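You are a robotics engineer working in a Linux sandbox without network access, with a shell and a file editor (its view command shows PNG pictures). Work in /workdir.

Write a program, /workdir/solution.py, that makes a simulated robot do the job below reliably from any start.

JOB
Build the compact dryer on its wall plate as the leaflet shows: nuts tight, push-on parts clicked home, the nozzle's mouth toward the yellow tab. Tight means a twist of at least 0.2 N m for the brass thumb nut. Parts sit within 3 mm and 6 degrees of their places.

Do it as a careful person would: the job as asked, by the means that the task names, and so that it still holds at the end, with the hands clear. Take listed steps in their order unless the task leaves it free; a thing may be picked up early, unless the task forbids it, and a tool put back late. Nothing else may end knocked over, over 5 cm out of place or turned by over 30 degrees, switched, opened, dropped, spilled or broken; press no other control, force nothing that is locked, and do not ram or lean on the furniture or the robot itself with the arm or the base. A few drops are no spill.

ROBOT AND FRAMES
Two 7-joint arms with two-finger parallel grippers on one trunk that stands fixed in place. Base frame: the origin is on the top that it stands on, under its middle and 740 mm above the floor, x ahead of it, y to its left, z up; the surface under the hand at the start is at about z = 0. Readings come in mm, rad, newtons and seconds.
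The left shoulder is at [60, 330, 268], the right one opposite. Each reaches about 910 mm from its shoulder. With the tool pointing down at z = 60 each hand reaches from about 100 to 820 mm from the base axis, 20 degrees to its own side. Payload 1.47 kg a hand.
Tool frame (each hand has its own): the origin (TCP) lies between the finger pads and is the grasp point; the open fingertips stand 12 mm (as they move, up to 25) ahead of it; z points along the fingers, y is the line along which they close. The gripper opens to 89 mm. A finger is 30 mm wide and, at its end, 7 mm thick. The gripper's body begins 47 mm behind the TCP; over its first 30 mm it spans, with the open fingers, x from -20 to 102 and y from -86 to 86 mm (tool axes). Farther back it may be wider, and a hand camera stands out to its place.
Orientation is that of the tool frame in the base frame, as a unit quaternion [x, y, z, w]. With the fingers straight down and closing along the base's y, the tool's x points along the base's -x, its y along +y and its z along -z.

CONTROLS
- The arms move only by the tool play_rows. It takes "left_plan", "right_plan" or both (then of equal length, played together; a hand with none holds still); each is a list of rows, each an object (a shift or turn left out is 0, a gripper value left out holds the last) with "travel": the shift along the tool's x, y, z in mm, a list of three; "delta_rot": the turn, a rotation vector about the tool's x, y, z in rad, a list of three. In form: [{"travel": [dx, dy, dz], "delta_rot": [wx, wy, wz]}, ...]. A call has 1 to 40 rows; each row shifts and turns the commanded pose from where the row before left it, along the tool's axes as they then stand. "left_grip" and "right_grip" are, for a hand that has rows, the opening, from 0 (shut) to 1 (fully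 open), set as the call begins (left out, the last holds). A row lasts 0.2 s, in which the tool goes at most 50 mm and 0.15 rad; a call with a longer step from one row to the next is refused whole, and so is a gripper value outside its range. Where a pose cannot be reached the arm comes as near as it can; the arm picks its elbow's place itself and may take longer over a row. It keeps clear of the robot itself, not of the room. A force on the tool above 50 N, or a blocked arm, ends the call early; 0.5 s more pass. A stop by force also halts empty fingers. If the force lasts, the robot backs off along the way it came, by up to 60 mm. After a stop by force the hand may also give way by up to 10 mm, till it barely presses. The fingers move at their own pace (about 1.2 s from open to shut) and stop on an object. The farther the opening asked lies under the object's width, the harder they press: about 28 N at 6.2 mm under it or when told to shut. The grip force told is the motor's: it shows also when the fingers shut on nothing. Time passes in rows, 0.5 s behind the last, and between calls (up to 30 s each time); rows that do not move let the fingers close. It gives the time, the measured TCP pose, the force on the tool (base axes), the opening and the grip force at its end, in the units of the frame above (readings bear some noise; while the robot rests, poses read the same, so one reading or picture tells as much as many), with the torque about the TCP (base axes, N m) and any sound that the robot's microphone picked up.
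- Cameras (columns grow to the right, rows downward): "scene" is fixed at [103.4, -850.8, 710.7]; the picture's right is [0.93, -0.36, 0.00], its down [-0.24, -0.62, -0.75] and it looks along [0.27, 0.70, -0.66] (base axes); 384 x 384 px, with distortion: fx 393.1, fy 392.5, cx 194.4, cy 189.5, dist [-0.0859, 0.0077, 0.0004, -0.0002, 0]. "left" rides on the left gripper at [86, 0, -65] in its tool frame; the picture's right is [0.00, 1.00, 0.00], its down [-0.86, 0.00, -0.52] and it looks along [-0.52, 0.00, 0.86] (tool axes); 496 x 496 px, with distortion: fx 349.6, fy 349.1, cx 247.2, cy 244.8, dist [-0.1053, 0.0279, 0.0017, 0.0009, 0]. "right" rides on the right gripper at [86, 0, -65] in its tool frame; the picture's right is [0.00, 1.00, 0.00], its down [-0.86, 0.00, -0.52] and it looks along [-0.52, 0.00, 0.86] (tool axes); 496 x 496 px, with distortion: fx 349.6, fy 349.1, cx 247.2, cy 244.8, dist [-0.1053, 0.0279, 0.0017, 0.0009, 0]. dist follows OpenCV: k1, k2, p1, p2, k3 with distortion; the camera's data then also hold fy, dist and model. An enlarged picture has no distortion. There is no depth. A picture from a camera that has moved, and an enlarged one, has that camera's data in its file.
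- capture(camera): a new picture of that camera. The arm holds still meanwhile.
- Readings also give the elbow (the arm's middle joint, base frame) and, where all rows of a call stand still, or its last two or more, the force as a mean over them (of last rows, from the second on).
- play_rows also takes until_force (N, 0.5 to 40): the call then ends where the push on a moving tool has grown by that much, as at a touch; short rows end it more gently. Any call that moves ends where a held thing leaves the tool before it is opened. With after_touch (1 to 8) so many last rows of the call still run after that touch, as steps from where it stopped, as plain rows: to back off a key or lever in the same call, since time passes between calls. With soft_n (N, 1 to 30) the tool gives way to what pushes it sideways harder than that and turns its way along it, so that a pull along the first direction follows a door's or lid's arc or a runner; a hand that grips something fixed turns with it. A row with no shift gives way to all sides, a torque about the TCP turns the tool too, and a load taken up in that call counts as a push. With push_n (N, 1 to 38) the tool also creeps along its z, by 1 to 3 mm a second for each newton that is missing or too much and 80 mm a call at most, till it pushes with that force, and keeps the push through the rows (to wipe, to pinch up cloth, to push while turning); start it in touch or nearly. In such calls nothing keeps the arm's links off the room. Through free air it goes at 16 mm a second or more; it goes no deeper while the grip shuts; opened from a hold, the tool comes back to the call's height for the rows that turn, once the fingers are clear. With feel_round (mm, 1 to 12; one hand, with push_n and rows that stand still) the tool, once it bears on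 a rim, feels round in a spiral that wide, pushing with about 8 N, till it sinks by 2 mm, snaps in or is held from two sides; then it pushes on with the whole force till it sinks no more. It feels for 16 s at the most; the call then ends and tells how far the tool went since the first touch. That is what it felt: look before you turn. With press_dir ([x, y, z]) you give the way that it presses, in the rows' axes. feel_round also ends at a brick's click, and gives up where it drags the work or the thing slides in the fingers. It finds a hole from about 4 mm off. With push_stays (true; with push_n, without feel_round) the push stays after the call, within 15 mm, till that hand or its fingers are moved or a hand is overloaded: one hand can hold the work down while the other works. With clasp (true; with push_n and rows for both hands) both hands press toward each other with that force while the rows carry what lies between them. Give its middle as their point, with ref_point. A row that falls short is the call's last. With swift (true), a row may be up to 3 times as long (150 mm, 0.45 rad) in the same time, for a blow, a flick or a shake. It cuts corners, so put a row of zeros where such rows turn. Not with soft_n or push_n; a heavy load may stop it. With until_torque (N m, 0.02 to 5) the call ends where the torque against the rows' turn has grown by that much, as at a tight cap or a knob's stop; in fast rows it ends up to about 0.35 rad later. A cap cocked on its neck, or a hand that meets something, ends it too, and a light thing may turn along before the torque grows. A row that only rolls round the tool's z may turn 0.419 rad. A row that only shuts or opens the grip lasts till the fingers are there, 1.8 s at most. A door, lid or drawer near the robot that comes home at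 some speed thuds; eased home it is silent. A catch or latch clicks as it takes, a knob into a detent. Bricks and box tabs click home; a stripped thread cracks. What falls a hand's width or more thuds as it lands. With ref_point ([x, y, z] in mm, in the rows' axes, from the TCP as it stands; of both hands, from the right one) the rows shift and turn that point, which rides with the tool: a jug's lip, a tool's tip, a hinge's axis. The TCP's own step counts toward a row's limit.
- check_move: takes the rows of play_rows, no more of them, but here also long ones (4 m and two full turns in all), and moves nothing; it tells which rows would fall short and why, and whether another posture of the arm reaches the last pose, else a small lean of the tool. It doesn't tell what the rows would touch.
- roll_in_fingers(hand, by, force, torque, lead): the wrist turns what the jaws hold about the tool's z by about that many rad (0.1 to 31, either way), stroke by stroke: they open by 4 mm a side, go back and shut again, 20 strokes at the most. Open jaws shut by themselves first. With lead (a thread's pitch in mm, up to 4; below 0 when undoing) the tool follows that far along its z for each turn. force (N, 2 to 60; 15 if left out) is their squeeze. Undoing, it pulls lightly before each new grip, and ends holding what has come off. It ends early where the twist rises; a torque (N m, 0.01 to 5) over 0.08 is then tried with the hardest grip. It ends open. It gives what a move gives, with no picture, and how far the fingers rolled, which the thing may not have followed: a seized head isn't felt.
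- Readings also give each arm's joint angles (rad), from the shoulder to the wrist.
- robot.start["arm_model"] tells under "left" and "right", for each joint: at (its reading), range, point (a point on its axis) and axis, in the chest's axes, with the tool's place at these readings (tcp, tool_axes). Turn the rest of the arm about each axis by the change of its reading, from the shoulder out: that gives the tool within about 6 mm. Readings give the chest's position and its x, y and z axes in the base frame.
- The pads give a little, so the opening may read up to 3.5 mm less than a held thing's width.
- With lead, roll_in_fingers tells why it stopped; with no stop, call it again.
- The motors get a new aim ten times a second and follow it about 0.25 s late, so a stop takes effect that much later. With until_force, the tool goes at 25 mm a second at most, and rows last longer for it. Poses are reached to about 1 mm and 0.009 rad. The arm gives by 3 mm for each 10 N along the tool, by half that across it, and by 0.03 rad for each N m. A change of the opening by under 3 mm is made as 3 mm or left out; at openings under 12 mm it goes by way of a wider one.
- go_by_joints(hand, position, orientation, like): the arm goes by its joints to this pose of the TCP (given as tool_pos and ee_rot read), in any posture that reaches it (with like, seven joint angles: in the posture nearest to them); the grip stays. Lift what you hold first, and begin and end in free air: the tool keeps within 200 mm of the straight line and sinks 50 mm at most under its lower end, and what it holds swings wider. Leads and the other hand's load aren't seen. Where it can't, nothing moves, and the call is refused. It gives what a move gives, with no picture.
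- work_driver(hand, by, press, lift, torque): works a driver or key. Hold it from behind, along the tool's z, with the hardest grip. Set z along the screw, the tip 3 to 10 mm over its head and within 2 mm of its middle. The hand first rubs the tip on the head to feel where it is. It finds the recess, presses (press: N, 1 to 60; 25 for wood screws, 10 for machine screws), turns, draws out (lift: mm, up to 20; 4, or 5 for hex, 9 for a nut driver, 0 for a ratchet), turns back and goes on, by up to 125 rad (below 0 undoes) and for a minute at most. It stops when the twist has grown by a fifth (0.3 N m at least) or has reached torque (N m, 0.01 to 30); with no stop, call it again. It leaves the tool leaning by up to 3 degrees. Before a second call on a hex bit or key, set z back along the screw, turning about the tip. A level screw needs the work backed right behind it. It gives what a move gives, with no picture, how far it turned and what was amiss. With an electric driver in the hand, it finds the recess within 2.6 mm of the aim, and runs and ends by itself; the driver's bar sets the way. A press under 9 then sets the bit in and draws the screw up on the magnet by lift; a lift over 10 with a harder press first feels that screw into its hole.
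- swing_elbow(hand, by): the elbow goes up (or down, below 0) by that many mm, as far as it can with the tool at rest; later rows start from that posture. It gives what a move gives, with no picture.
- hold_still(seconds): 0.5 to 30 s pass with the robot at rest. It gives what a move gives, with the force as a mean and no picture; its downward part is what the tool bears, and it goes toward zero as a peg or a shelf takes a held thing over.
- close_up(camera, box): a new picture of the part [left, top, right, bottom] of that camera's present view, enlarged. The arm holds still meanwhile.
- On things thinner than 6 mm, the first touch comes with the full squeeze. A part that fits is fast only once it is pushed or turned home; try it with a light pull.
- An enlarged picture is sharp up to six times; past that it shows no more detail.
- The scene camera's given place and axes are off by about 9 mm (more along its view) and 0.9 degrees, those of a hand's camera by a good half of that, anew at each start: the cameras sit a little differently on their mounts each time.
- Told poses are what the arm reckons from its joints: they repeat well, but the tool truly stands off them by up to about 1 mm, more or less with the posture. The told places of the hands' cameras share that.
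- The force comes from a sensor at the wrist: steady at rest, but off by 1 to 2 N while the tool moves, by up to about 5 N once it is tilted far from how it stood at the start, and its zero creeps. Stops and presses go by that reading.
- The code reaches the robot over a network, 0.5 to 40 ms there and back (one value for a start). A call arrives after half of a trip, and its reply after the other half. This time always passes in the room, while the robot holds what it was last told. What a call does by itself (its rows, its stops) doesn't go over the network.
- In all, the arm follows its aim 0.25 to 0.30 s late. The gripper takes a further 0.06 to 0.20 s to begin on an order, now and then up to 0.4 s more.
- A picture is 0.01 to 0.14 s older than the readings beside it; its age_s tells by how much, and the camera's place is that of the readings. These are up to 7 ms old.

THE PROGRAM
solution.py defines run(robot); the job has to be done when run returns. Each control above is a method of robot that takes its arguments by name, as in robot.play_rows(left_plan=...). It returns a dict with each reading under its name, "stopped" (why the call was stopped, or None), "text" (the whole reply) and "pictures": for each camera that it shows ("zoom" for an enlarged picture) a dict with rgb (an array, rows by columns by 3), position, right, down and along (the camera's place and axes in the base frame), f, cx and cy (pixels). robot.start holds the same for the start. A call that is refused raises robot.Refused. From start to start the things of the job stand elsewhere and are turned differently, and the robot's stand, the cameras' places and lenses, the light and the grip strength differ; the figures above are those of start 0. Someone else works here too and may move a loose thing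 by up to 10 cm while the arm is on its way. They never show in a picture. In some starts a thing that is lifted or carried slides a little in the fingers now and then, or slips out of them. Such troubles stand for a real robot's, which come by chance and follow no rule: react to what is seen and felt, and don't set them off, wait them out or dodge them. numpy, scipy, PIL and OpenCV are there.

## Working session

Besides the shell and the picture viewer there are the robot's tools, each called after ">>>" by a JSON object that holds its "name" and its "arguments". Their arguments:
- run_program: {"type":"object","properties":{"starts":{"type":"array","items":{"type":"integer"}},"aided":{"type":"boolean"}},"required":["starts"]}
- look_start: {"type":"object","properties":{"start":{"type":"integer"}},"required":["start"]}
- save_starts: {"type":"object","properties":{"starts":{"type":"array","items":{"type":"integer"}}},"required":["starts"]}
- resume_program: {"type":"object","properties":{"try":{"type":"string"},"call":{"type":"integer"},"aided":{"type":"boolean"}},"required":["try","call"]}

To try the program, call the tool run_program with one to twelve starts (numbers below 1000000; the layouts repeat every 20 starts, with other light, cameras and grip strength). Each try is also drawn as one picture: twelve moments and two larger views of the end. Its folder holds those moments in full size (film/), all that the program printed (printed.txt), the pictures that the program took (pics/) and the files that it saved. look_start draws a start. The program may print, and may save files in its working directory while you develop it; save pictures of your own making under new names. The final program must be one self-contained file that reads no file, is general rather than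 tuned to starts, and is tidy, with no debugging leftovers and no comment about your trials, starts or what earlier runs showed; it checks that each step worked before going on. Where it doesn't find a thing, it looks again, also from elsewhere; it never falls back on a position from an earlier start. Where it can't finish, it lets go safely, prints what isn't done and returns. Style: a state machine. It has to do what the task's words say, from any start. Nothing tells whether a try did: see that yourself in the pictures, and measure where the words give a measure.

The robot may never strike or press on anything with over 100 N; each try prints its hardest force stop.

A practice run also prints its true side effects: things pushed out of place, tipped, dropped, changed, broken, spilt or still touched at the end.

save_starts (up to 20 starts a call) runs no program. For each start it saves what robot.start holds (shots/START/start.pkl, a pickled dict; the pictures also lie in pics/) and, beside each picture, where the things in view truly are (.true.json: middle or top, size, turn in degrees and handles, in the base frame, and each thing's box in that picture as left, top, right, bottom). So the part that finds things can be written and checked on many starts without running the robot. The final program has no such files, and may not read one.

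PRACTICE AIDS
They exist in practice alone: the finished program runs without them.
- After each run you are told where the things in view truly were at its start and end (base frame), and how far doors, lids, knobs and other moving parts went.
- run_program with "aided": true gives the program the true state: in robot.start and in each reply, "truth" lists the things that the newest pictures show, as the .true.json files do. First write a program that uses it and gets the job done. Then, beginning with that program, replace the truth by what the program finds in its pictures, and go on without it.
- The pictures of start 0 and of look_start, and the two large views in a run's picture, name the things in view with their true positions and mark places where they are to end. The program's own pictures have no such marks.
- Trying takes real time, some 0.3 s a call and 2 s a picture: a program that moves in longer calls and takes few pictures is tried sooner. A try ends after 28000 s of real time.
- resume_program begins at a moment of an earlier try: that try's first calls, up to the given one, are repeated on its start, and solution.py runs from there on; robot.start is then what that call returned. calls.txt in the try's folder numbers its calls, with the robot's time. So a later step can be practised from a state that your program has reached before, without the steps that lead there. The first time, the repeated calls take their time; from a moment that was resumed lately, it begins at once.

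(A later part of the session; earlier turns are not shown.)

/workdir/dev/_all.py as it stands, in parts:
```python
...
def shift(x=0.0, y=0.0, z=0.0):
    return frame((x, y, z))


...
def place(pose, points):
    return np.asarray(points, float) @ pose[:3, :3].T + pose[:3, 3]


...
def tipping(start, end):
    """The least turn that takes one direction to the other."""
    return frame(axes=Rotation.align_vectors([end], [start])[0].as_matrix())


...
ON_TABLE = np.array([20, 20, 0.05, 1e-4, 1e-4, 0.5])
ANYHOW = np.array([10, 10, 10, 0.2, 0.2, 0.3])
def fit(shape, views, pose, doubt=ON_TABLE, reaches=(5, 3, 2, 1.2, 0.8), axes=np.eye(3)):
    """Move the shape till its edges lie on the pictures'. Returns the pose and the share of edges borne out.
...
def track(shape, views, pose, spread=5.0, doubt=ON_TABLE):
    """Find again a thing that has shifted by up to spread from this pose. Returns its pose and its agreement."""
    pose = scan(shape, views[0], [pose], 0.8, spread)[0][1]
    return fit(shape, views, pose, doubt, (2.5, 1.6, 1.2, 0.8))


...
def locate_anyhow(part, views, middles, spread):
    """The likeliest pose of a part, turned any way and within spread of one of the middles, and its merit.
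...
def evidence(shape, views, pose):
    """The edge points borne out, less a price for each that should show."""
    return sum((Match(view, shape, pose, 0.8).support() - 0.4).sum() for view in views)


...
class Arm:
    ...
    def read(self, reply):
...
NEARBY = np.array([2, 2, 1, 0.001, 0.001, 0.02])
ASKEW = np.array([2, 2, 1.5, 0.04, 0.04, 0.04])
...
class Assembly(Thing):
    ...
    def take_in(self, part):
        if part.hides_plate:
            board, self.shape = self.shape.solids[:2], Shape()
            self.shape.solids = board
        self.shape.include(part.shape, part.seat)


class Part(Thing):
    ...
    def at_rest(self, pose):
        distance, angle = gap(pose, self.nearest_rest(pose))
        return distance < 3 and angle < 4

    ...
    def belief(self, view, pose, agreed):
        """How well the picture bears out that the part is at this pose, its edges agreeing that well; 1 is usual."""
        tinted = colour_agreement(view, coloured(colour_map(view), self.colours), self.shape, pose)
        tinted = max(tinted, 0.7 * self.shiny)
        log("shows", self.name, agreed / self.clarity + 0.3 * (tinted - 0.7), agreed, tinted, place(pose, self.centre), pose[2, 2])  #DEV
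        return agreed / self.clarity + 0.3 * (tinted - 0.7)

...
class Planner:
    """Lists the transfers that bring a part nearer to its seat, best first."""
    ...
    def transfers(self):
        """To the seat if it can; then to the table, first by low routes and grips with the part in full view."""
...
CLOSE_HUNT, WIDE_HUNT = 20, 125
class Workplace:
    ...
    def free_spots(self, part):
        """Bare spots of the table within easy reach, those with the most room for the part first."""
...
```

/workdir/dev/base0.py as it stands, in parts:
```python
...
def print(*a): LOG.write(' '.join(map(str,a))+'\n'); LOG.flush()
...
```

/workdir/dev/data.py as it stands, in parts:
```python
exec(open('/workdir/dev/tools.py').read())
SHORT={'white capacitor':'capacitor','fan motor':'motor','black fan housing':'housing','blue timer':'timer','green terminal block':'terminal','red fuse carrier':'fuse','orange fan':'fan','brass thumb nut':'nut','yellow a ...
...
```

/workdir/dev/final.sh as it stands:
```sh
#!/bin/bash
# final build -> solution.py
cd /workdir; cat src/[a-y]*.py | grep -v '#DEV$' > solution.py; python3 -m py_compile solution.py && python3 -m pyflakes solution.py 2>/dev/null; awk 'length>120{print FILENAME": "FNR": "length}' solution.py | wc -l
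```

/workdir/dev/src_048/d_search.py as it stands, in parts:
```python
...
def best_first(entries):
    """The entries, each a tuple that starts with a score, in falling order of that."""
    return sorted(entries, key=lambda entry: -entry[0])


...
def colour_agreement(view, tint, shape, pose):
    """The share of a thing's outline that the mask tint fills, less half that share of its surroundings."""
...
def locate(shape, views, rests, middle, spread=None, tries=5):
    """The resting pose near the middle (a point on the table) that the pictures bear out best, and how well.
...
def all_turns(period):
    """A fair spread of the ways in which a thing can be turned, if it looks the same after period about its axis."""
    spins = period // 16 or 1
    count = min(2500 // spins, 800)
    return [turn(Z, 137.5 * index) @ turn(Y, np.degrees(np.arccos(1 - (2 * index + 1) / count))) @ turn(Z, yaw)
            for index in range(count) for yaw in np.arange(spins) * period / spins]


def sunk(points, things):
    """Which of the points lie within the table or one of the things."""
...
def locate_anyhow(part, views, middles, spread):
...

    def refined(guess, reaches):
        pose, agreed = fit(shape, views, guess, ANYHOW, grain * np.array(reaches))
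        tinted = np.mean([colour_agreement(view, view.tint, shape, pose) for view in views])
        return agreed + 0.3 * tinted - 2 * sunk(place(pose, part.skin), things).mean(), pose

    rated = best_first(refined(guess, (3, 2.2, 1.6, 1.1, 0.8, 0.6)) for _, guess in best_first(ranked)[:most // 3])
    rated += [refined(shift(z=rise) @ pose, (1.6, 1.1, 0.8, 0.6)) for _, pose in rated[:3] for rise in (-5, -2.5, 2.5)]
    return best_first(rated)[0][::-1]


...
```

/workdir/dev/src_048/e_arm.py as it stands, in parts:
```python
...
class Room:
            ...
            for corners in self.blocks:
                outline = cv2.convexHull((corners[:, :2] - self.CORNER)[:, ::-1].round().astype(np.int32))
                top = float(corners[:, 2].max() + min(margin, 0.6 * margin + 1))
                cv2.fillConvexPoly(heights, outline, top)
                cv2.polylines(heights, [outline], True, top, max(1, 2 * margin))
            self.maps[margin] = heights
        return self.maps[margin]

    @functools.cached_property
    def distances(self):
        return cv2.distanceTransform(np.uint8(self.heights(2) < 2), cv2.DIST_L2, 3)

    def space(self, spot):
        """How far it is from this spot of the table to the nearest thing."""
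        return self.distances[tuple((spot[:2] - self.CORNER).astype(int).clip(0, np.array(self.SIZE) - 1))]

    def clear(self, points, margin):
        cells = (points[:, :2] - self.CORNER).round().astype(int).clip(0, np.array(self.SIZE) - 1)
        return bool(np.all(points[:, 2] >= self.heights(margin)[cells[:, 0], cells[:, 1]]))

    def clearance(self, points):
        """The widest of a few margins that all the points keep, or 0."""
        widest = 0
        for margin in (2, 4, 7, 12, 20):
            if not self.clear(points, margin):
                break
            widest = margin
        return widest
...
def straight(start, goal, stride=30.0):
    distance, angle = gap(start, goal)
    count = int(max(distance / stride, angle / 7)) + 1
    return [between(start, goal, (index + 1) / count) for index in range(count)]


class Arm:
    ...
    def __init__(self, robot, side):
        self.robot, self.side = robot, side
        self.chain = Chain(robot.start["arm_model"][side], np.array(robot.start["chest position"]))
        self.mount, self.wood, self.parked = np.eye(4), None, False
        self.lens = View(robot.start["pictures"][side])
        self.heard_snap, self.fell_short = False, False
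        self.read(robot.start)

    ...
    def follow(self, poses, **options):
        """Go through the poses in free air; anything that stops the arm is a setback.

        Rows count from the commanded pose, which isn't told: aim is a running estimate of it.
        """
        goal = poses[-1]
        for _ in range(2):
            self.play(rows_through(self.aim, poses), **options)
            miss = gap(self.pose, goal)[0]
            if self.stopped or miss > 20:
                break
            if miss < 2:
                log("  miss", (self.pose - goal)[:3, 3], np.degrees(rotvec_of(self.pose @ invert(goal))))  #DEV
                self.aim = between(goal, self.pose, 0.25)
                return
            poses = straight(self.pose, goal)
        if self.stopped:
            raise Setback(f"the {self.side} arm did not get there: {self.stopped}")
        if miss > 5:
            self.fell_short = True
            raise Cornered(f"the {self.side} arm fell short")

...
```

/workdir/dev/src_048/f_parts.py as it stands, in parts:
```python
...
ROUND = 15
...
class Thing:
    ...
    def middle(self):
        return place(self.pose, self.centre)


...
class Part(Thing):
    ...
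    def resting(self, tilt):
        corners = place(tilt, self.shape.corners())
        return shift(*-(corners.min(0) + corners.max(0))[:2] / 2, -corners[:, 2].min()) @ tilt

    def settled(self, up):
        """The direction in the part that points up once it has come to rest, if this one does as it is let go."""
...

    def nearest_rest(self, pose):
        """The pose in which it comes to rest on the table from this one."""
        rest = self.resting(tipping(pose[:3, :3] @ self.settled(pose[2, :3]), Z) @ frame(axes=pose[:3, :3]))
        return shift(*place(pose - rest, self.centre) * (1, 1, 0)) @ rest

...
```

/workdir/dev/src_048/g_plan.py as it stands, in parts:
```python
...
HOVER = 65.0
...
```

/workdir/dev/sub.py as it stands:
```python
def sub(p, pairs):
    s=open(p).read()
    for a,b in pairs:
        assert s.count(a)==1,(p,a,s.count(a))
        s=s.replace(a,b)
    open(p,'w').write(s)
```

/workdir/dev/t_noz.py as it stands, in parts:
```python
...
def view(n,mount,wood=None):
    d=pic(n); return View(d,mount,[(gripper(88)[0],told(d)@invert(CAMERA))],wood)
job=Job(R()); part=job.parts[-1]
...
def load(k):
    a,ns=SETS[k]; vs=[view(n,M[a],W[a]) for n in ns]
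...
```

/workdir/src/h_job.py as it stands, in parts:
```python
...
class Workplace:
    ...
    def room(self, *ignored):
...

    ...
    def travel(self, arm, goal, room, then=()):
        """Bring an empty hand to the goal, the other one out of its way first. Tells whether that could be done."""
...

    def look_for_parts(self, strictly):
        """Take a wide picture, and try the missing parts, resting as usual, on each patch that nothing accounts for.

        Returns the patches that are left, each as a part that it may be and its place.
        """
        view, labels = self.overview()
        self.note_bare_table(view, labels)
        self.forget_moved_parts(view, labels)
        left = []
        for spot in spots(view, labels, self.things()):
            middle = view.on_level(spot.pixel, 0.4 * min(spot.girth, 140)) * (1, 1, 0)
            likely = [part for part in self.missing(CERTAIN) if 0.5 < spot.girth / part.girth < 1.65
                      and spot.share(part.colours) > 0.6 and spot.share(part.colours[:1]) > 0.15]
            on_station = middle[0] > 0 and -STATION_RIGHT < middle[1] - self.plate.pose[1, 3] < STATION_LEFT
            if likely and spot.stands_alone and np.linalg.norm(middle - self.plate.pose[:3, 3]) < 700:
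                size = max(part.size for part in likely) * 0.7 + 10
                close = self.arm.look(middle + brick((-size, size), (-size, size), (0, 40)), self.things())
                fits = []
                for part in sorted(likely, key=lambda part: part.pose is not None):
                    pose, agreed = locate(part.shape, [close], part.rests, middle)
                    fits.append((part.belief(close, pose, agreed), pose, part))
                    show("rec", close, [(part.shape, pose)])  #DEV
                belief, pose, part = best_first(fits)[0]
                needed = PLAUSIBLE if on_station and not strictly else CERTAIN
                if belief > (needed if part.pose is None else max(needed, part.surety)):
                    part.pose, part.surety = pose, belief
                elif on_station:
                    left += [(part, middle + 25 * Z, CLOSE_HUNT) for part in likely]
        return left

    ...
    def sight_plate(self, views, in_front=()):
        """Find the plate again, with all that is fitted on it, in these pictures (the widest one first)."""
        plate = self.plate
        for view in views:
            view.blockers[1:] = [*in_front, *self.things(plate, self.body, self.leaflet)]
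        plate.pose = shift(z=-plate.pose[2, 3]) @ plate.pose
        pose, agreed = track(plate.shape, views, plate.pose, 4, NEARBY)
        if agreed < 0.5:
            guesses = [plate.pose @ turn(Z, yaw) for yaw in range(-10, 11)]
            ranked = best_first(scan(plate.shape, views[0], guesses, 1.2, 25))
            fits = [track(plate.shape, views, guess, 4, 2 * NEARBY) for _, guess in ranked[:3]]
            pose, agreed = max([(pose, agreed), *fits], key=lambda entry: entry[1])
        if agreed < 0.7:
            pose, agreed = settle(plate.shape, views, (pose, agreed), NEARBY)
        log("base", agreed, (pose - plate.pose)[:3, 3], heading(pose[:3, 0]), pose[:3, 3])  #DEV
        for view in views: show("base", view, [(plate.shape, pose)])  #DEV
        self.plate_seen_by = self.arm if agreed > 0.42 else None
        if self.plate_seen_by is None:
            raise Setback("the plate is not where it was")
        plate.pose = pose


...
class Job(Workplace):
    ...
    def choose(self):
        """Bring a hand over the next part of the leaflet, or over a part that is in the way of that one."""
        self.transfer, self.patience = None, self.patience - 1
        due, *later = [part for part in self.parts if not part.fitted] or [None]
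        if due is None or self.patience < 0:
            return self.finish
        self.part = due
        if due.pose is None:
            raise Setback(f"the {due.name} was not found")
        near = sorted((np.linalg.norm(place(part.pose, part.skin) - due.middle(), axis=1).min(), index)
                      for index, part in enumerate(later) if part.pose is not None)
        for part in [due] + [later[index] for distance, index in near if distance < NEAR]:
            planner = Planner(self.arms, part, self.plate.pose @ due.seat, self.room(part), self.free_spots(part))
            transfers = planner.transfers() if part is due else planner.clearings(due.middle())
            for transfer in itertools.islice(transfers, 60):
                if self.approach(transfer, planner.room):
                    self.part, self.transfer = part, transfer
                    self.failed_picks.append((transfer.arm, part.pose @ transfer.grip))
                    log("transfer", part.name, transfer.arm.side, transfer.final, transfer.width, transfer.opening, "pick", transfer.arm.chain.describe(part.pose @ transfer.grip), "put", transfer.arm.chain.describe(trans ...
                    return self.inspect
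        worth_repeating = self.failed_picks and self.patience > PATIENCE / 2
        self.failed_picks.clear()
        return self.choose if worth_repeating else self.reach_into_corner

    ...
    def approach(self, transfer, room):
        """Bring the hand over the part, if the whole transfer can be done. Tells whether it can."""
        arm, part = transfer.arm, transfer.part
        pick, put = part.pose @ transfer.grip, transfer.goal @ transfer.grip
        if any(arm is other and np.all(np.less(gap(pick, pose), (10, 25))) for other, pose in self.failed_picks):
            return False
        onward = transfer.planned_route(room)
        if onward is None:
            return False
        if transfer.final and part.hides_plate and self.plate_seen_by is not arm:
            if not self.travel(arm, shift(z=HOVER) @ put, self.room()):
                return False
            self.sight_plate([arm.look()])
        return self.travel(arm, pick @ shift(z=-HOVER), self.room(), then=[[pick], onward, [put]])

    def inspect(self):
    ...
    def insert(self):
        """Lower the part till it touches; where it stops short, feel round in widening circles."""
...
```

```bash
cd /workdir; grep -h "Setback" runs/048_start1*/printed.txt runs/042_*/printed.txt | sort | uniq -c | sort -rn | cut -c1-220 | head -20
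cat > /tmp/fix.py <<'EOF'
import sys; sys.path.insert(0,'/workdir/dev')
from sub import sub
sub('/workdir/src/e_arm.py', [
("""        self.heard_snap, self.fell_short = False, False
""","""        self.heard_snap, self.fell_short, self.held_up_at = False, False, None
"""),
("""            poses = straight(self.pose, goal)
        if self.stopped:
            raise Setback""","""            poses = straight(self.pose, goal)
        if "force" in self.stopped or "blocked" in self.stopped:
            self.held_up_at = self.pose[:3, 3]
        if self.stopped:
            raise Setback"""),
])
sub('/workdir/src/f_parts.py', [
("""    def nearest_rest(self, pose):
""","""    @functools.cached_property
    def odd_rests(self):
        \"\"\"Every way in which a part without symmetry can come to rest when it is dropped.\"\"\"
        ups = []
        for axes in all_turns(ROUND)[::3] if self.period == 360 else []:
            up = self.settled(axes[:3, 2])
            if all(up @ other < 0.995 for other in ups):
                ups.append(up)
        return [(self.resting(tipping(up, Z)), 360) for up in ups]

    def nearest_rest(self, pose):
"""),
])
sub('/workdir/src/d_search.py', [
("""    def refined(guess, reaches):
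        pose, agreed = fit(shape, views, guess, ANYHOW, grain * np.array(reaches))
        tinted = np.mean([colour_agreement(view, view.tint, shape, pose) for view in views])
        return agreed + 0.3 * tinted - 2 * sunk(place(pose, part.skin), things).mean(), pose
""","""    def with_merit(pose, agreed):
        tinted = np.mean([colour_agreement(view, view.tint, shape, pose) for view in views])
        return agreed + 0.3 * tinted - 2 * sunk(place(pose, part.skin), things).mean(), pose

    def refined(guess, reaches):
        return with_merit(*fit(shape, views, guess, ANYHOW, grain * np.array(reaches)))
"""),
("""    return best_first(rated)[0][::-1]
""","""    if spread < 50:
        rated += [with_merit(*locate(shape, views, [rest], middles[0] * (1, 1, 0), tries=3)) for rest in part.odd_rests]
    return best_first(rated)[0][::-1]
"""),
])
sub('/workdir/src/h_job.py', [
("""    def look_for_parts(self, strictly):
""","""    def forget_bumped_parts(self):
        \"\"\"Where something has held a hand up on its way, the parts round about aren't where they were thought.\"\"\"
        spot, self.arm.held_up_at = self.arm.held_up_at, None
        for part in self.parts:
            if spot is not None and part.pose is not None and np.linalg.norm(part.middle() - spot) < 120 + part.size:
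                part.last_seen, part.pose = part.middle(), None

    def look_for_parts(self, strictly):
"""),
("""        if self.plate_seen_by is None:
            return self.find_plate
        if self.uncalibrated:
""","""        self.forget_bumped_parts()
        if self.plate_seen_by is None:
            return self.find_plate
        if self.uncalibrated:
"""),
("""                    self.failed_picks.append((transfer.arm, part.pose @ transfer.grip))
""",""),
("""        return self.travel(arm, pick @ shift(z=-HOVER), self.room(), then=[[pick], onward, [put]])
""","""        self.failed_picks.append((arm, pick))
        went = self.travel(arm, pick @ shift(z=-HOVER), self.room(), then=[[pick], onward, [put]])
        if not went:
            self.failed_picks.pop()
        return went
"""),
])
EOF
python3 /tmp/fix.py; cat src/g_plan.py | sed -n 1,197p; cat dev/data.py | head -30
```

```text
     10 Setback with the nozzle: the nozzle was not found.
      7 Setback with the heater: the left arm did not get there: stopped in row 3 (left hand): the force on the tool passed its limit at 50 N (the readings are from after the stop); the commanded pose is now the measured
      3 Setback with the timer: there is no way to carry the timer.
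      3 Setback with the heater: the left arm did not get there: stopped in row 1 (left hand): the force on the tool passed its limit at 55 N (the readings are from after the stop); the commanded pose is now the measured
      2 Setback with the nozzle: the nozzle is not where it was.
      2 Setback with the nozzle: the left arm did not get there: stopped in row 5 (left hand): the held thing left the tool; the commanded pose is now the measured one.
      2 Setback with the heater: the left arm fell short.
      2 Setback with the fuse carrier: the fuse carrier has moved.
      1 Setback with the timer: the timer has moved.
      1 Setback with the timer: the left arm fell short.
      1 Setback with the timer: the left arm did not get there: stopped in row 1 (left hand): the arm was blocked; the commanded pose is now the measured one.
      1 Setback with the thumb nut: the right arm did not get there: stopped in row 9 (right hand): the held thing left the tool; the commanded pose is now the measured one.
      1 Setback with the terminal block: the terminal block has moved.
      1 Setback with the nozzle: the right arm did not get there: stopped in row 6 (right hand): the held thing left the tool; the commanded pose is now the measured one.
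      1 Setback with the nozzle: the right arm did not get there: stopped in row 5 (right hand): the held thing left the tool; the commanded pose is now the measured one.
      1 Setback with the nozzle: the fingers did not close on the nozzle.
      1 Setback with the motor: the motor has moved.
      1 Setback with the heater: the right arm did not get there: stopped in row 1 (right hand): the held thing left the tool; the commanded pose is now the measured one.
      1 Setback with the heater: the left arm did not get there: stopped in row 6 (left hand): the held thing left the tool; the commanded pose is now the measured one.
      1 Setback with the heater: the left arm did not get there: stopped in row 1 (left hand): the force on the tool passed its limit at 57 N (the readings are from after the stop); the commanded pose is now the measured

# ---------------------------------------------------------------------------
# Choosing the next move for a part
# ---------------------------------------------------------------------------

HOVER = 65.0
NEAR = 130.0
DRAG = 50.0
LEANS = (0, -10, -20, 20, -35, 35, 55, 65)
THINKING_TIME = 15.0


class Transfer:
    """One arm takes a part with one grip, and puts it down at the goal: its seat, or a free spot of the table."""

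    def __init__(self, arm, part, grip, width, opening, origin, goal, final):
        self.arm, self.part, self.grip, self.width, self.opening = arm, part, grip, width, opening
        self.origin, self.goal, self.final = origin, goal, final
        self.tries, self.sidesteps = 0, 0

    def carrying(self, start, held, room, levels=ALL_LEVELS):
        """The route on which the tool, from the start on, carries the part to just above the goal. Else None.

        From a pick, a leaning tool first draws back the way that it came, where the part has room for that.
        """
        arm, load = self.arm, place(held, self.part.skin)
        above = shift(z=SLIDE + 5 + self.part.entry * self.final) @ self.goal @ invert(held)
        drawn = [shift(z=5) @ start @ shift(z=-back) for back in np.linspace(8, HOVER, 5)]
        leaning_in = start[2, 2] > -0.98 and gap(start @ held, self.origin)[0] < 12
        if leaning_in and all(room.clear(place(pose, arm.hull(self.width, load)), 2) for pose in drawn):
            onward = arm.route(drawn[-1], above, room, self.width, load, levels)
            return onward and drawn + onward
        return arm.route(start, above, room, self.width, load, levels)

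    def planned_route(self, room, levels=ALL_LEVELS):
        """That route for the part picked up just as planned."""
        return self.carrying(self.origin @ self.grip, invert(self.grip), room, levels)


class Planner:
    """Lists the transfers that bring a part nearer to its seat, best first."""

    def __init__(self, arms, part, seat, room, free_spots):
        self.arms, self.part, self.seat, self.room, self.free_spots = arms, part, seat, room, free_spots
        self.rated, self.deadline, self.choosy = {}, 0.0, False

    def rate(self, arm, tool, opening):
        """How good a tool pose is for closing or opening the fingers at, or None if it won't do."""
        key = arm.side, round(opening), (tool.round(2) + 0.0).tobytes()
        if key not in self.rated:
            self.rated[key] = None
            _, reach, _, roll = arm.chain.describe(tool)[:4]
            wrist = place(tool, [(0, 0, -220), (0, 0, -220 - HOVER)])[:, :2]
            from_other_arm = np.linalg.norm(wrist - arm.chain.base * (1, -1), axis=1).min()
            if abs(roll) < 160 and reach < 800 and from_other_arm > 182:
                way = [tool @ shift(z=-back) for back in (0, 15, 35, HOVER)]
                clearance = self.room.clearance(np.vstack([place(pose, arm.hull(opening)) for pose in way]))
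                if clearance and arm.reaches(way[::3], self.room):
                    strains = roll / 90, max(abs(reach - 420) - 130, 0) / 50, max(240 - from_other_arm, 0) / 20
                    self.rated[key] = min(clearance, 12) - np.square(strains).sum()
        return self.rated[key]

    def pick(self, arm, pose, grips):
        """The first of the grips that the arm can take with the part at this pose: (rating, grip, width, opening)."""
        for place_in_line, (grip, width) in enumerate(grips):
            for spare in (26, 12, 7):
                opening = min(width + spare, FULL_OPENING)
                rating = self.rate(arm, pose @ grip, opening)
                if rating is None:
                    continue
                closing = np.vstack([arm.hull(width), arm.hull((width + opening) / 2)])
                blind = self.blind(pose, grip)
                if self.room.clear(place(pose @ grip, closing), 1) and not (blind and self.choosy):
                    return rating + spare / 10 - place_in_line - 4 * blind, grip, width, opening
        return None

    def blind(self, pose, grip):
        """From how many of two places on the way to this grip something would hide the part from the camera."""
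        eyes = [(pose @ grip @ shift(z=-back) @ CAMERA)[:3, 3] for back in (0, HOVER)]
        return sum(not self.room.clear(np.linspace(place(pose, self.part.centre), eye, 50)[3:], 4) for eye in eyes)

    def to_seat(self, pose):
        part, found = self.part, []
        seats = [self.seat @ turn(Z, yaw) for yaw in range(0, 360, part.period)]
        for arm in self.arms:
            picks = [self.pick(arm, pose, [one]) for one in part.top_grips(part.holds)]
            for rating, grip, width, opening in filter(None, picks):
                ratings = [self.rate(arm, seat @ grip, width + 8) for seat in seats]
                ends = [(end, seat) for end, seat in zip(ratings, seats) if end is not None]
                if ends:
                    end, seat = max(ends, key=lambda entry: entry[0])
                    found.append((rating + end, Transfer(arm, part, grip, width, opening, pose, seat, True)))
        return [transfer for _, transfer in sorted(found, key=lambda entry: -entry[0])]

    def grips(self, pose, righting):
        """Ways to hold the part at this pose and put it down nearer to upright (if righting) or as it is.

        Each is a list of grips, the deepest first; the direction in the part that then points up; and its merit.
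        Where the wrist can't lean far enough, the part is set on its edge, and tips the rest of the way by itself.
        """
        part, up = self.part, pose[2, :3]
        if part.period == 360 and up[2] > 0.8:
            top_grips = part.top_grips(part.holds + part.spare_holds)
            for (grip, width), lean in itertools.product(top_grips, (0, -15, 15, -30, 30)):
                if not righting and (abs(lean) < 20 or width > 50):
                    yield [(shift(z=abs(lean) / 4) @ grip @ turn(Y, lean), width)], Z, -abs(lean) / 5
            return
        plain = part.period < 360 and part.at_rest(pose)
        asides = (0, -9, 9) if part.period < 360 else (0, -9, 9, -17, 17)
        shorts = (0, 3.5) if plain and righting else (0, 3.5, 7, 10, 13, 16, 19)
        for (across, squares), lean in itertools.product(part.pinches(up), LEANS):
            if abs(across @ up) > (0.05 if plain else 0.75):
                continue
            along = spin(across * np.radians(lean)) @ unit((up @ across) * across - up)
            edges = [spin(across * np.radians(-most)) @ -along for most in (-35, 65)]
            for new_up in squares + edges if righting else [up] if part.at_rest(pose) else squares:
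                if not -36 < np.degrees(np.arctan2(np.cross(along, new_up) @ across, -along @ new_up)) < 66:
                    continue
                end = part.settled(unit(new_up + 0.1 * up))
                if end[2] > up[2] + 0.25 if righting else new_up @ up > 0.6:
                    merit = 4 * (along @ up) ** 2 + 3 * end[2] - 5 * (end @ new_up < 0.999) - 60 * (1 - end @ new_up)
                    for aside in asides:
                        grips = (part.grip(across, along, [up, new_up], aside, short) for short in shorts)
                        yield filter(None, grips), new_up, merit - abs(aside) / (1.5 if plain and righting else 3)

    def to_table(self, pose, righting, spots):
        """Transfers to one of the spots that tip the part nearer to upright (if righting) or leave it as it is."""
        part = self.part
        picks = [(self.pick(arm, pose, grips), arm, up, merit)
                 for arm in self.arms for grips, up, merit in self.grips(pose, righting)]
        picks = sorted((entry for entry in picks if entry[0]), key=lambda entry: -entry[0][0] - entry[3])
        for (_, grip, width, opening), arm, up, _ in picks:
            rest = part.resting(tipping(up, Z))
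            goals = []
            for spot in spots:
                roll = arm.chain.describe(shift(*spot) @ rest @ grip)[3]
                goals += [shift(*spot) @ turn(Z, yaw - roll) @ rest for yaw in (0, 40, -40, 90, -90)]
            for goal in goals:
                if time.process_time() > self.deadline:
                    return
                roomy = self.room.clear(place(goal, part.skin) + 2 * Z, 20)
                if roomy and (self.rate(arm, goal @ grip, width + 16) or 0) > 4:
                    yield Transfer(arm, part, grip, width, opening, pose, goal, False)

    def leads_on(self, goal, levels):
        """Whether the part can be taken further from this pose."""
        goal, spots = self.part.nearest_rest(goal), [goal[:3, 3] * (1, 1, 0), *self.free_spots[:3]]
        onward = self.to_seat(goal) if goal[2, 2] > 0.5 else self.to_table(goal, True, spots)
        return any(transfer.planned_route(self.room, levels) for transfer in itertools.islice(onward, 5))

    def transfers(self):
        """To the seat if it can; then to the table, first by low routes and grips with the part in full view."""
        pose, here = self.part.pose, self.part.middle() * (1, 1, 0)
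        if pose[2, 2] > 0.98:
            yield from self.to_seat(pose)
        elsewhere = sorted((spot for spot in self.free_spots if np.linalg.norm(spot - here) > 30),
                           key=lambda spot: np.linalg.norm(spot - here))
        for levels, righting in itertools.product((LOW_LEVELS, ALL_LEVELS), (True, False)):
            taken, unsure, may_stay = set(), {}, righting or not self.part.at_rest(pose)
            self.deadline, self.choosy = time.process_time() + THINKING_TIME, levels is LOW_LEVELS
            for transfer in self.to_table(pose, righting, [here] * may_stay + elsewhere):
                key = transfer.arm.side, transfer.grip.tobytes()
                if key not in taken and transfer.planned_route(self.room, levels):
                    if self.leads_on(transfer.goal, levels):
                        taken.add(key)
                        yield transfer
                    elif righting:
                        unsure.setdefault(key, transfer)
            yield from (transfer for key, transfer in unsure.items() if key not in taken)

    def clearings(self, place_to_free):
        """Transfers that only take the part away from a place."""
        spots = [spot for spot in self.free_spots if np.linalg.norm(spot - place_to_free) > NEAR + 30]
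        self.deadline = time.process_time() + THINKING_TIME
        return self.to_table(self.part.pose, False, spots)

    def drags(self, arm):
        """Ways to draw the part into the open with the shut fingertips on its top, best first: (rating, tool, way)."""
        body, middle, found = place(self.part.pose, self.part.fine_skin), self.part.middle() * (1, 1, 0), []
        top = body[body[:, 2] > body[:, 2].max() - 1]
        rim = top[np.unique((top @ circle(1, 0, count=8).T).argmax(0))]
        points = np.vstack([top.mean(0)] + [share * rim + (1 - share) * top.mean(0) for share in (0.4, 0.7)])
        ways = [way for way in circle(DRAG, 0, count=16)
                if all(self.room.clear(body + share * way + 3 * Z, 2) for share in np.linspace(0.25, 1, 6))]
        if ways and self.free_spots:
            way = max(ways, key=lambda way: self.room.space(middle + way)
                      - 0.7 * np.linalg.norm(middle + way - self.free_spots, axis=1).min())
            for bearing, lean, roll in itertools.product(range(0, 360, 30), (0, 20, 32, 45), (0, 90, 180, 270)):
                axes = turn(Z, bearing) @ turn(Y, lean) @ DOWN @ turn(Z, roll)
                hand = place(axes, arm.hull(0))
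                tip = hand[hand[:, 2] < hand[:, 2].min() + 0.5].mean(0)
                for point in points:
                    tool, tipsy = shift(*point - tip) @ axes, max(0, (point - top.mean(0)) @ unit(way))
                    rating = self.rate(arm, tool, 0)
                    if rating is not None and self.rate(arm, shift(*way) @ tool, 0) is not None:
                        found.append((rating - lean / 20 - tipsy, tool, way))
        return best_first(found)
exec(open('/workdir/dev/tools.py').read())
SHORT={'white capacitor':'capacitor','fan motor':'motor','black fan housing':'housing','blue timer':'timer','green terminal block':'terminal','red fuse carrier':'fuse','orange fan':'fan','brass thumb nut':'nut','yellow air filter':'filter','brown heater':'heater','white dryer cover':'cover','air nozzle':'nozzle','teal button cap':'button','dryer wall plate':'plate','dryer leaflet':'leaflet'}
def truth(start):
    L=start%20; out={}
    def add(t):
        if t['name'] in SHORT: out[(SHORT[t['name']],tuple(t['centre']))]=dict(t,kind=SHORT[t['name']])
    for f in glob.glob(f'/workdir/shots/{L}/pics/*.true.json'):
        for t in json.load(open(f))['things']: add(t)
    for f in glob.glob('/workdir/runs/010_start*/survey.pkl'):
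        if int(f.split('start')[1].split('/')[0])%20==L:
            for k,s,p,pic,tr in ld(f):
                if k=='wide':
                    for t in tr: add(t)
    return list(out.values())
def pic(f):
    p=json.load(open(f[:-4]+'.json')); p['rgb']=cv2.imread(f)[:,:,::-1].copy(); return p
def views_of(run,first=False):
    out=[]
    for f in sorted(glob.glob(f'/workdir/runs/{run}/pics/*.png')):
        if '/000_' in f and not first or 'scene' in f: continue
        v=View(pic(f)); v.file=f; v.kind=f.split('_')[-1][:-4]; v.tool=v.told@invert(CAMERA); v.blockers=[(gripper(89)[0],v.tool)]; out.append(v)
    return out
RUNS=['009_start0']+[f'010_start{k}' for k in range(20,30)]
def startof(run): return int(run.split('start')[1])
def ov(run,n):
    f=glob.glob(f'/workdir/runs/{run}*/ov/{n:03d}_*.pkl')[0]; d=ld(f); P=d['told']
    v=View(dict(rgb=cv2.imdecode(d['png'],1),f=d['focal'],cx=d['centre'][0],cy=d['centre'][1],position=P[:3,3],right=P[:3,0],down=P[:3,1],along=P[:3,2]),invert(P)@d['pose'])
    v.d=d; v.tool=d['tool']; v.mount=invert(P)@d['pose']; v.blockers=[(gripper(int(round(d['width'])))[0],d['tool'])]; v.p=d['poses'][0] if d['poses'] else None
    return v
```

```bash
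cd /workdir; cat > dev/t_noz3.py <<'EOF'
exec(open('/workdir/dev/t_noz.py').read().split("if __name__")[0])
k=sys.argv[1]
vs,mid=load(k); t0=time.time(); pose,merit=locate_anyhow(part,vs,[mid],CLOSE_HUNT)
out=f'{k} n={len(part.odd_rests)} merit {merit:.2f} {np.round(place(pose,part.centre),1)} z {np.round(pose[:3,2],2)} rest {part.at_rest(pose)} {time.time()-t0:.0f}s'
if merit>0.62:
    pose=fit(part.shape,vs,part.nearest_rest(pose))[0] if part.at_rest(pose) else pose
    bel=[]
    for v in vs:
        p,a=track(part.shape,[v],pose,5,ON_TABLE if part.at_rest(pose) else ASKEW)
        fresh,fa=locate(part.shape,[v],part.rests,place(pose,part.centre)*(1,1,0))
        a=max(a,fit(part.shape,[v],p,NEARBY,(2,1.2,0.8))[1])
        bel.append((round(part.belief(v,p,a),2), round(evidence(part.shape,[v],p)), round(evidence(part.shape,[v],fresh))))
    part.pose=pose; job.plate.pose=shift(365,190,0)
    for q in job.parts[:-1]: job.plate.take_in(q); q.fitted=True
    job.bare={(x,y) for x in range(100,600,20) for y in range(-400,600,20)}
    t0=time.time(); pl=Planner(job.arms,part,job.plate.pose@part.seat,job.room(part),job.free_spots(part))
    tr=list(itertools.islice(pl.transfers(),3))
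    out+=f' beliefs {bel} transfers {[(t.arm.side,round(t.width),np.round(t.goal[2,2],2),np.round(part.nearest_rest(t.goal)[2,2],2)) for t in tr]} {time.time()-t0:.0f}s'
print(out)
EOF
nproc; for k in a b c d e f g h i; do (OMP_NUM_THREADS=1 timeout 280 python3 dev/t_noz3.py $k 2>&1 | tail -3) & done; wait
```

```text
2
d n=19 merit 0.75 [473.6 484.8  25.6] z [ 0.31 -0.95 -0.02] rest True 102s beliefs [(np.float64(1.18), 76, -12), (np.float64(1.09), 76, -64), (np.float64(1.05), 81, -22)] transfers [('left', 67, np.float64(1.0), np.float64(1.0)), ('left', 68, np.float64(1.0), np.float64(1.0)), ('left', 64, np.float64(1.0), np.float64(1.0))] 23s
c n=19 merit 0.75 [473.5 484.7  25.6] z [ 0.31 -0.95 -0.02] rest True 105s beliefs [(np.float64(1.21), 81, -15), (np.float64(1.09), 78, -70), (np.float64(1.14), 102, -27)] transfers [('left', 67, np.float64(1.0), np.float64(1.0)), ('left', 68, np.float64(1.0), np.float64(1.0)), ('left', 64, np.float64(1.0), np.float64(1.0))] 22s
b n=19 merit 0.74 [473.7 485.   25.6] z [ 0.3  -0.95 -0.02] rest True 104s beliefs [(np.float64(1.13), 69, -15), (np.float64(1.09), 78, -65), (np.float64(1.09), 92, -24)] transfers [('left', 67, np.float64(1.0), np.float64(1.0)), ('left', 68, np.float64(1.0), np.float64(1.0)), ('left', 64, np.float64(1.0), np.float64(1.0))] 23s
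a n=19 merit 0.76 [473.6 485.   25.7] z [ 0.3  -0.95 -0.02] rest True 104s beliefs [(np.float64(1.19), 79, -21), (np.float64(1.14), 89, -73), (np.float64(1.15), 101, -28)] transfers [('left', 67, np.float64(1.0), np.float64(1.0)), ('left', 68, np.float64(1.0), np.float64(1.0)), ('left', 64, np.float64(1.0), np.float64(1.0))] 24s
e n=19 merit 0.70 [300.2 -80.1  32.1] z [-0.86 -0.5  -0.  ] rest False 103s beliefs [(np.float64(1.17), 59, -25), (np.float64(1.19), 104, -57), (np.float64(1.1), 56, -50)] transfers [('right', 54, np.float64(0.42), np.float64(0.45)), ('right', 54, np.float64(0.0), np.float64(0.45)), ('right', 54, np.float64(0.0), np.float64(0.45))] 85s
h n=19 merit 0.73 [300.  -80.5  32.1] z [-0.86 -0.51  0.  ] rest False 103s beliefs [(np.float64(1.15), 57, -55), (np.float64(1.13), 88, -27), (np.float64(1.15), 66, -49)] transfers [('right', 54, np.float64(0.42), np.float64(0.45)), ('right', 54, np.float64(0.0), np.float64(0.45)), ('right', 54, np.float64(0.0), np.float64(0.45))] 85s
g n=19 merit 0.73 [300.4 -80.4  32.1] z [-0.86 -0.51 -0.  ] rest False 105s beliefs [(np.float64(1.15), 53, -64), (np.float64(1.21), 108, -41), (np.float64(1.11), 56, -52)] transfers [('right', 54, np.float64(0.42), np.float64(0.45)), ('right', 54, np.float64(0.0), np.float64(0.45)), ('right', 54, np.float64(0.0), np.float64(0.45))] 84s
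f n=19 merit 0.73 [300.4 -80.4  32.1] z [-0.86 -0.51  0.  ] rest False 103s beliefs [(np.float64(1.09), 48, -65), (np.float64(1.2), 107, -43), (np.float64(1.11), 57, -53)] transfers [('right', 54, np.float64(0.42), np.float64(0.45)), ('right', 54, np.float64(0.0), np.float64(0.45)), ('right', 54, np.float64(0.0), np.float64(0.45))] 84s
i n=19 merit 0.74 [300.2 -80.6  32.1] z [-0.86 -0.51  0.  ] rest False 103s beliefs [(np.float64(1.16), 55, -39), (np.float64(1.15), 92, -32), (np.float64(1.06), 51, -62)] transfers [('right', 54, np.float64(0.42), np.float64(0.45)), ('right', 54, np.float64(0.0), np.float64(0.45)), ('right', 54, np.float64(0.0), np.float64(0.45))] 84s
```

```bash
cd /workdir; dev/final.sh; cp solution.py dev/sol_050_final.py; rm -rf dev/src_050; cp -r src dev/src_050; grep -c "DEV" solution.py; grep -n "log(\|show(" solution.py | head
```

```text
0
0
629:# Each colour as log(red / green) and log(blue / green), counted from the table's wood.
649:    light = np.log((cv2.GaussianBlur(view.rgb.astype(np.float32), (0, 0), 0.8) + 2) / np.float32(view.wood + 2))
```

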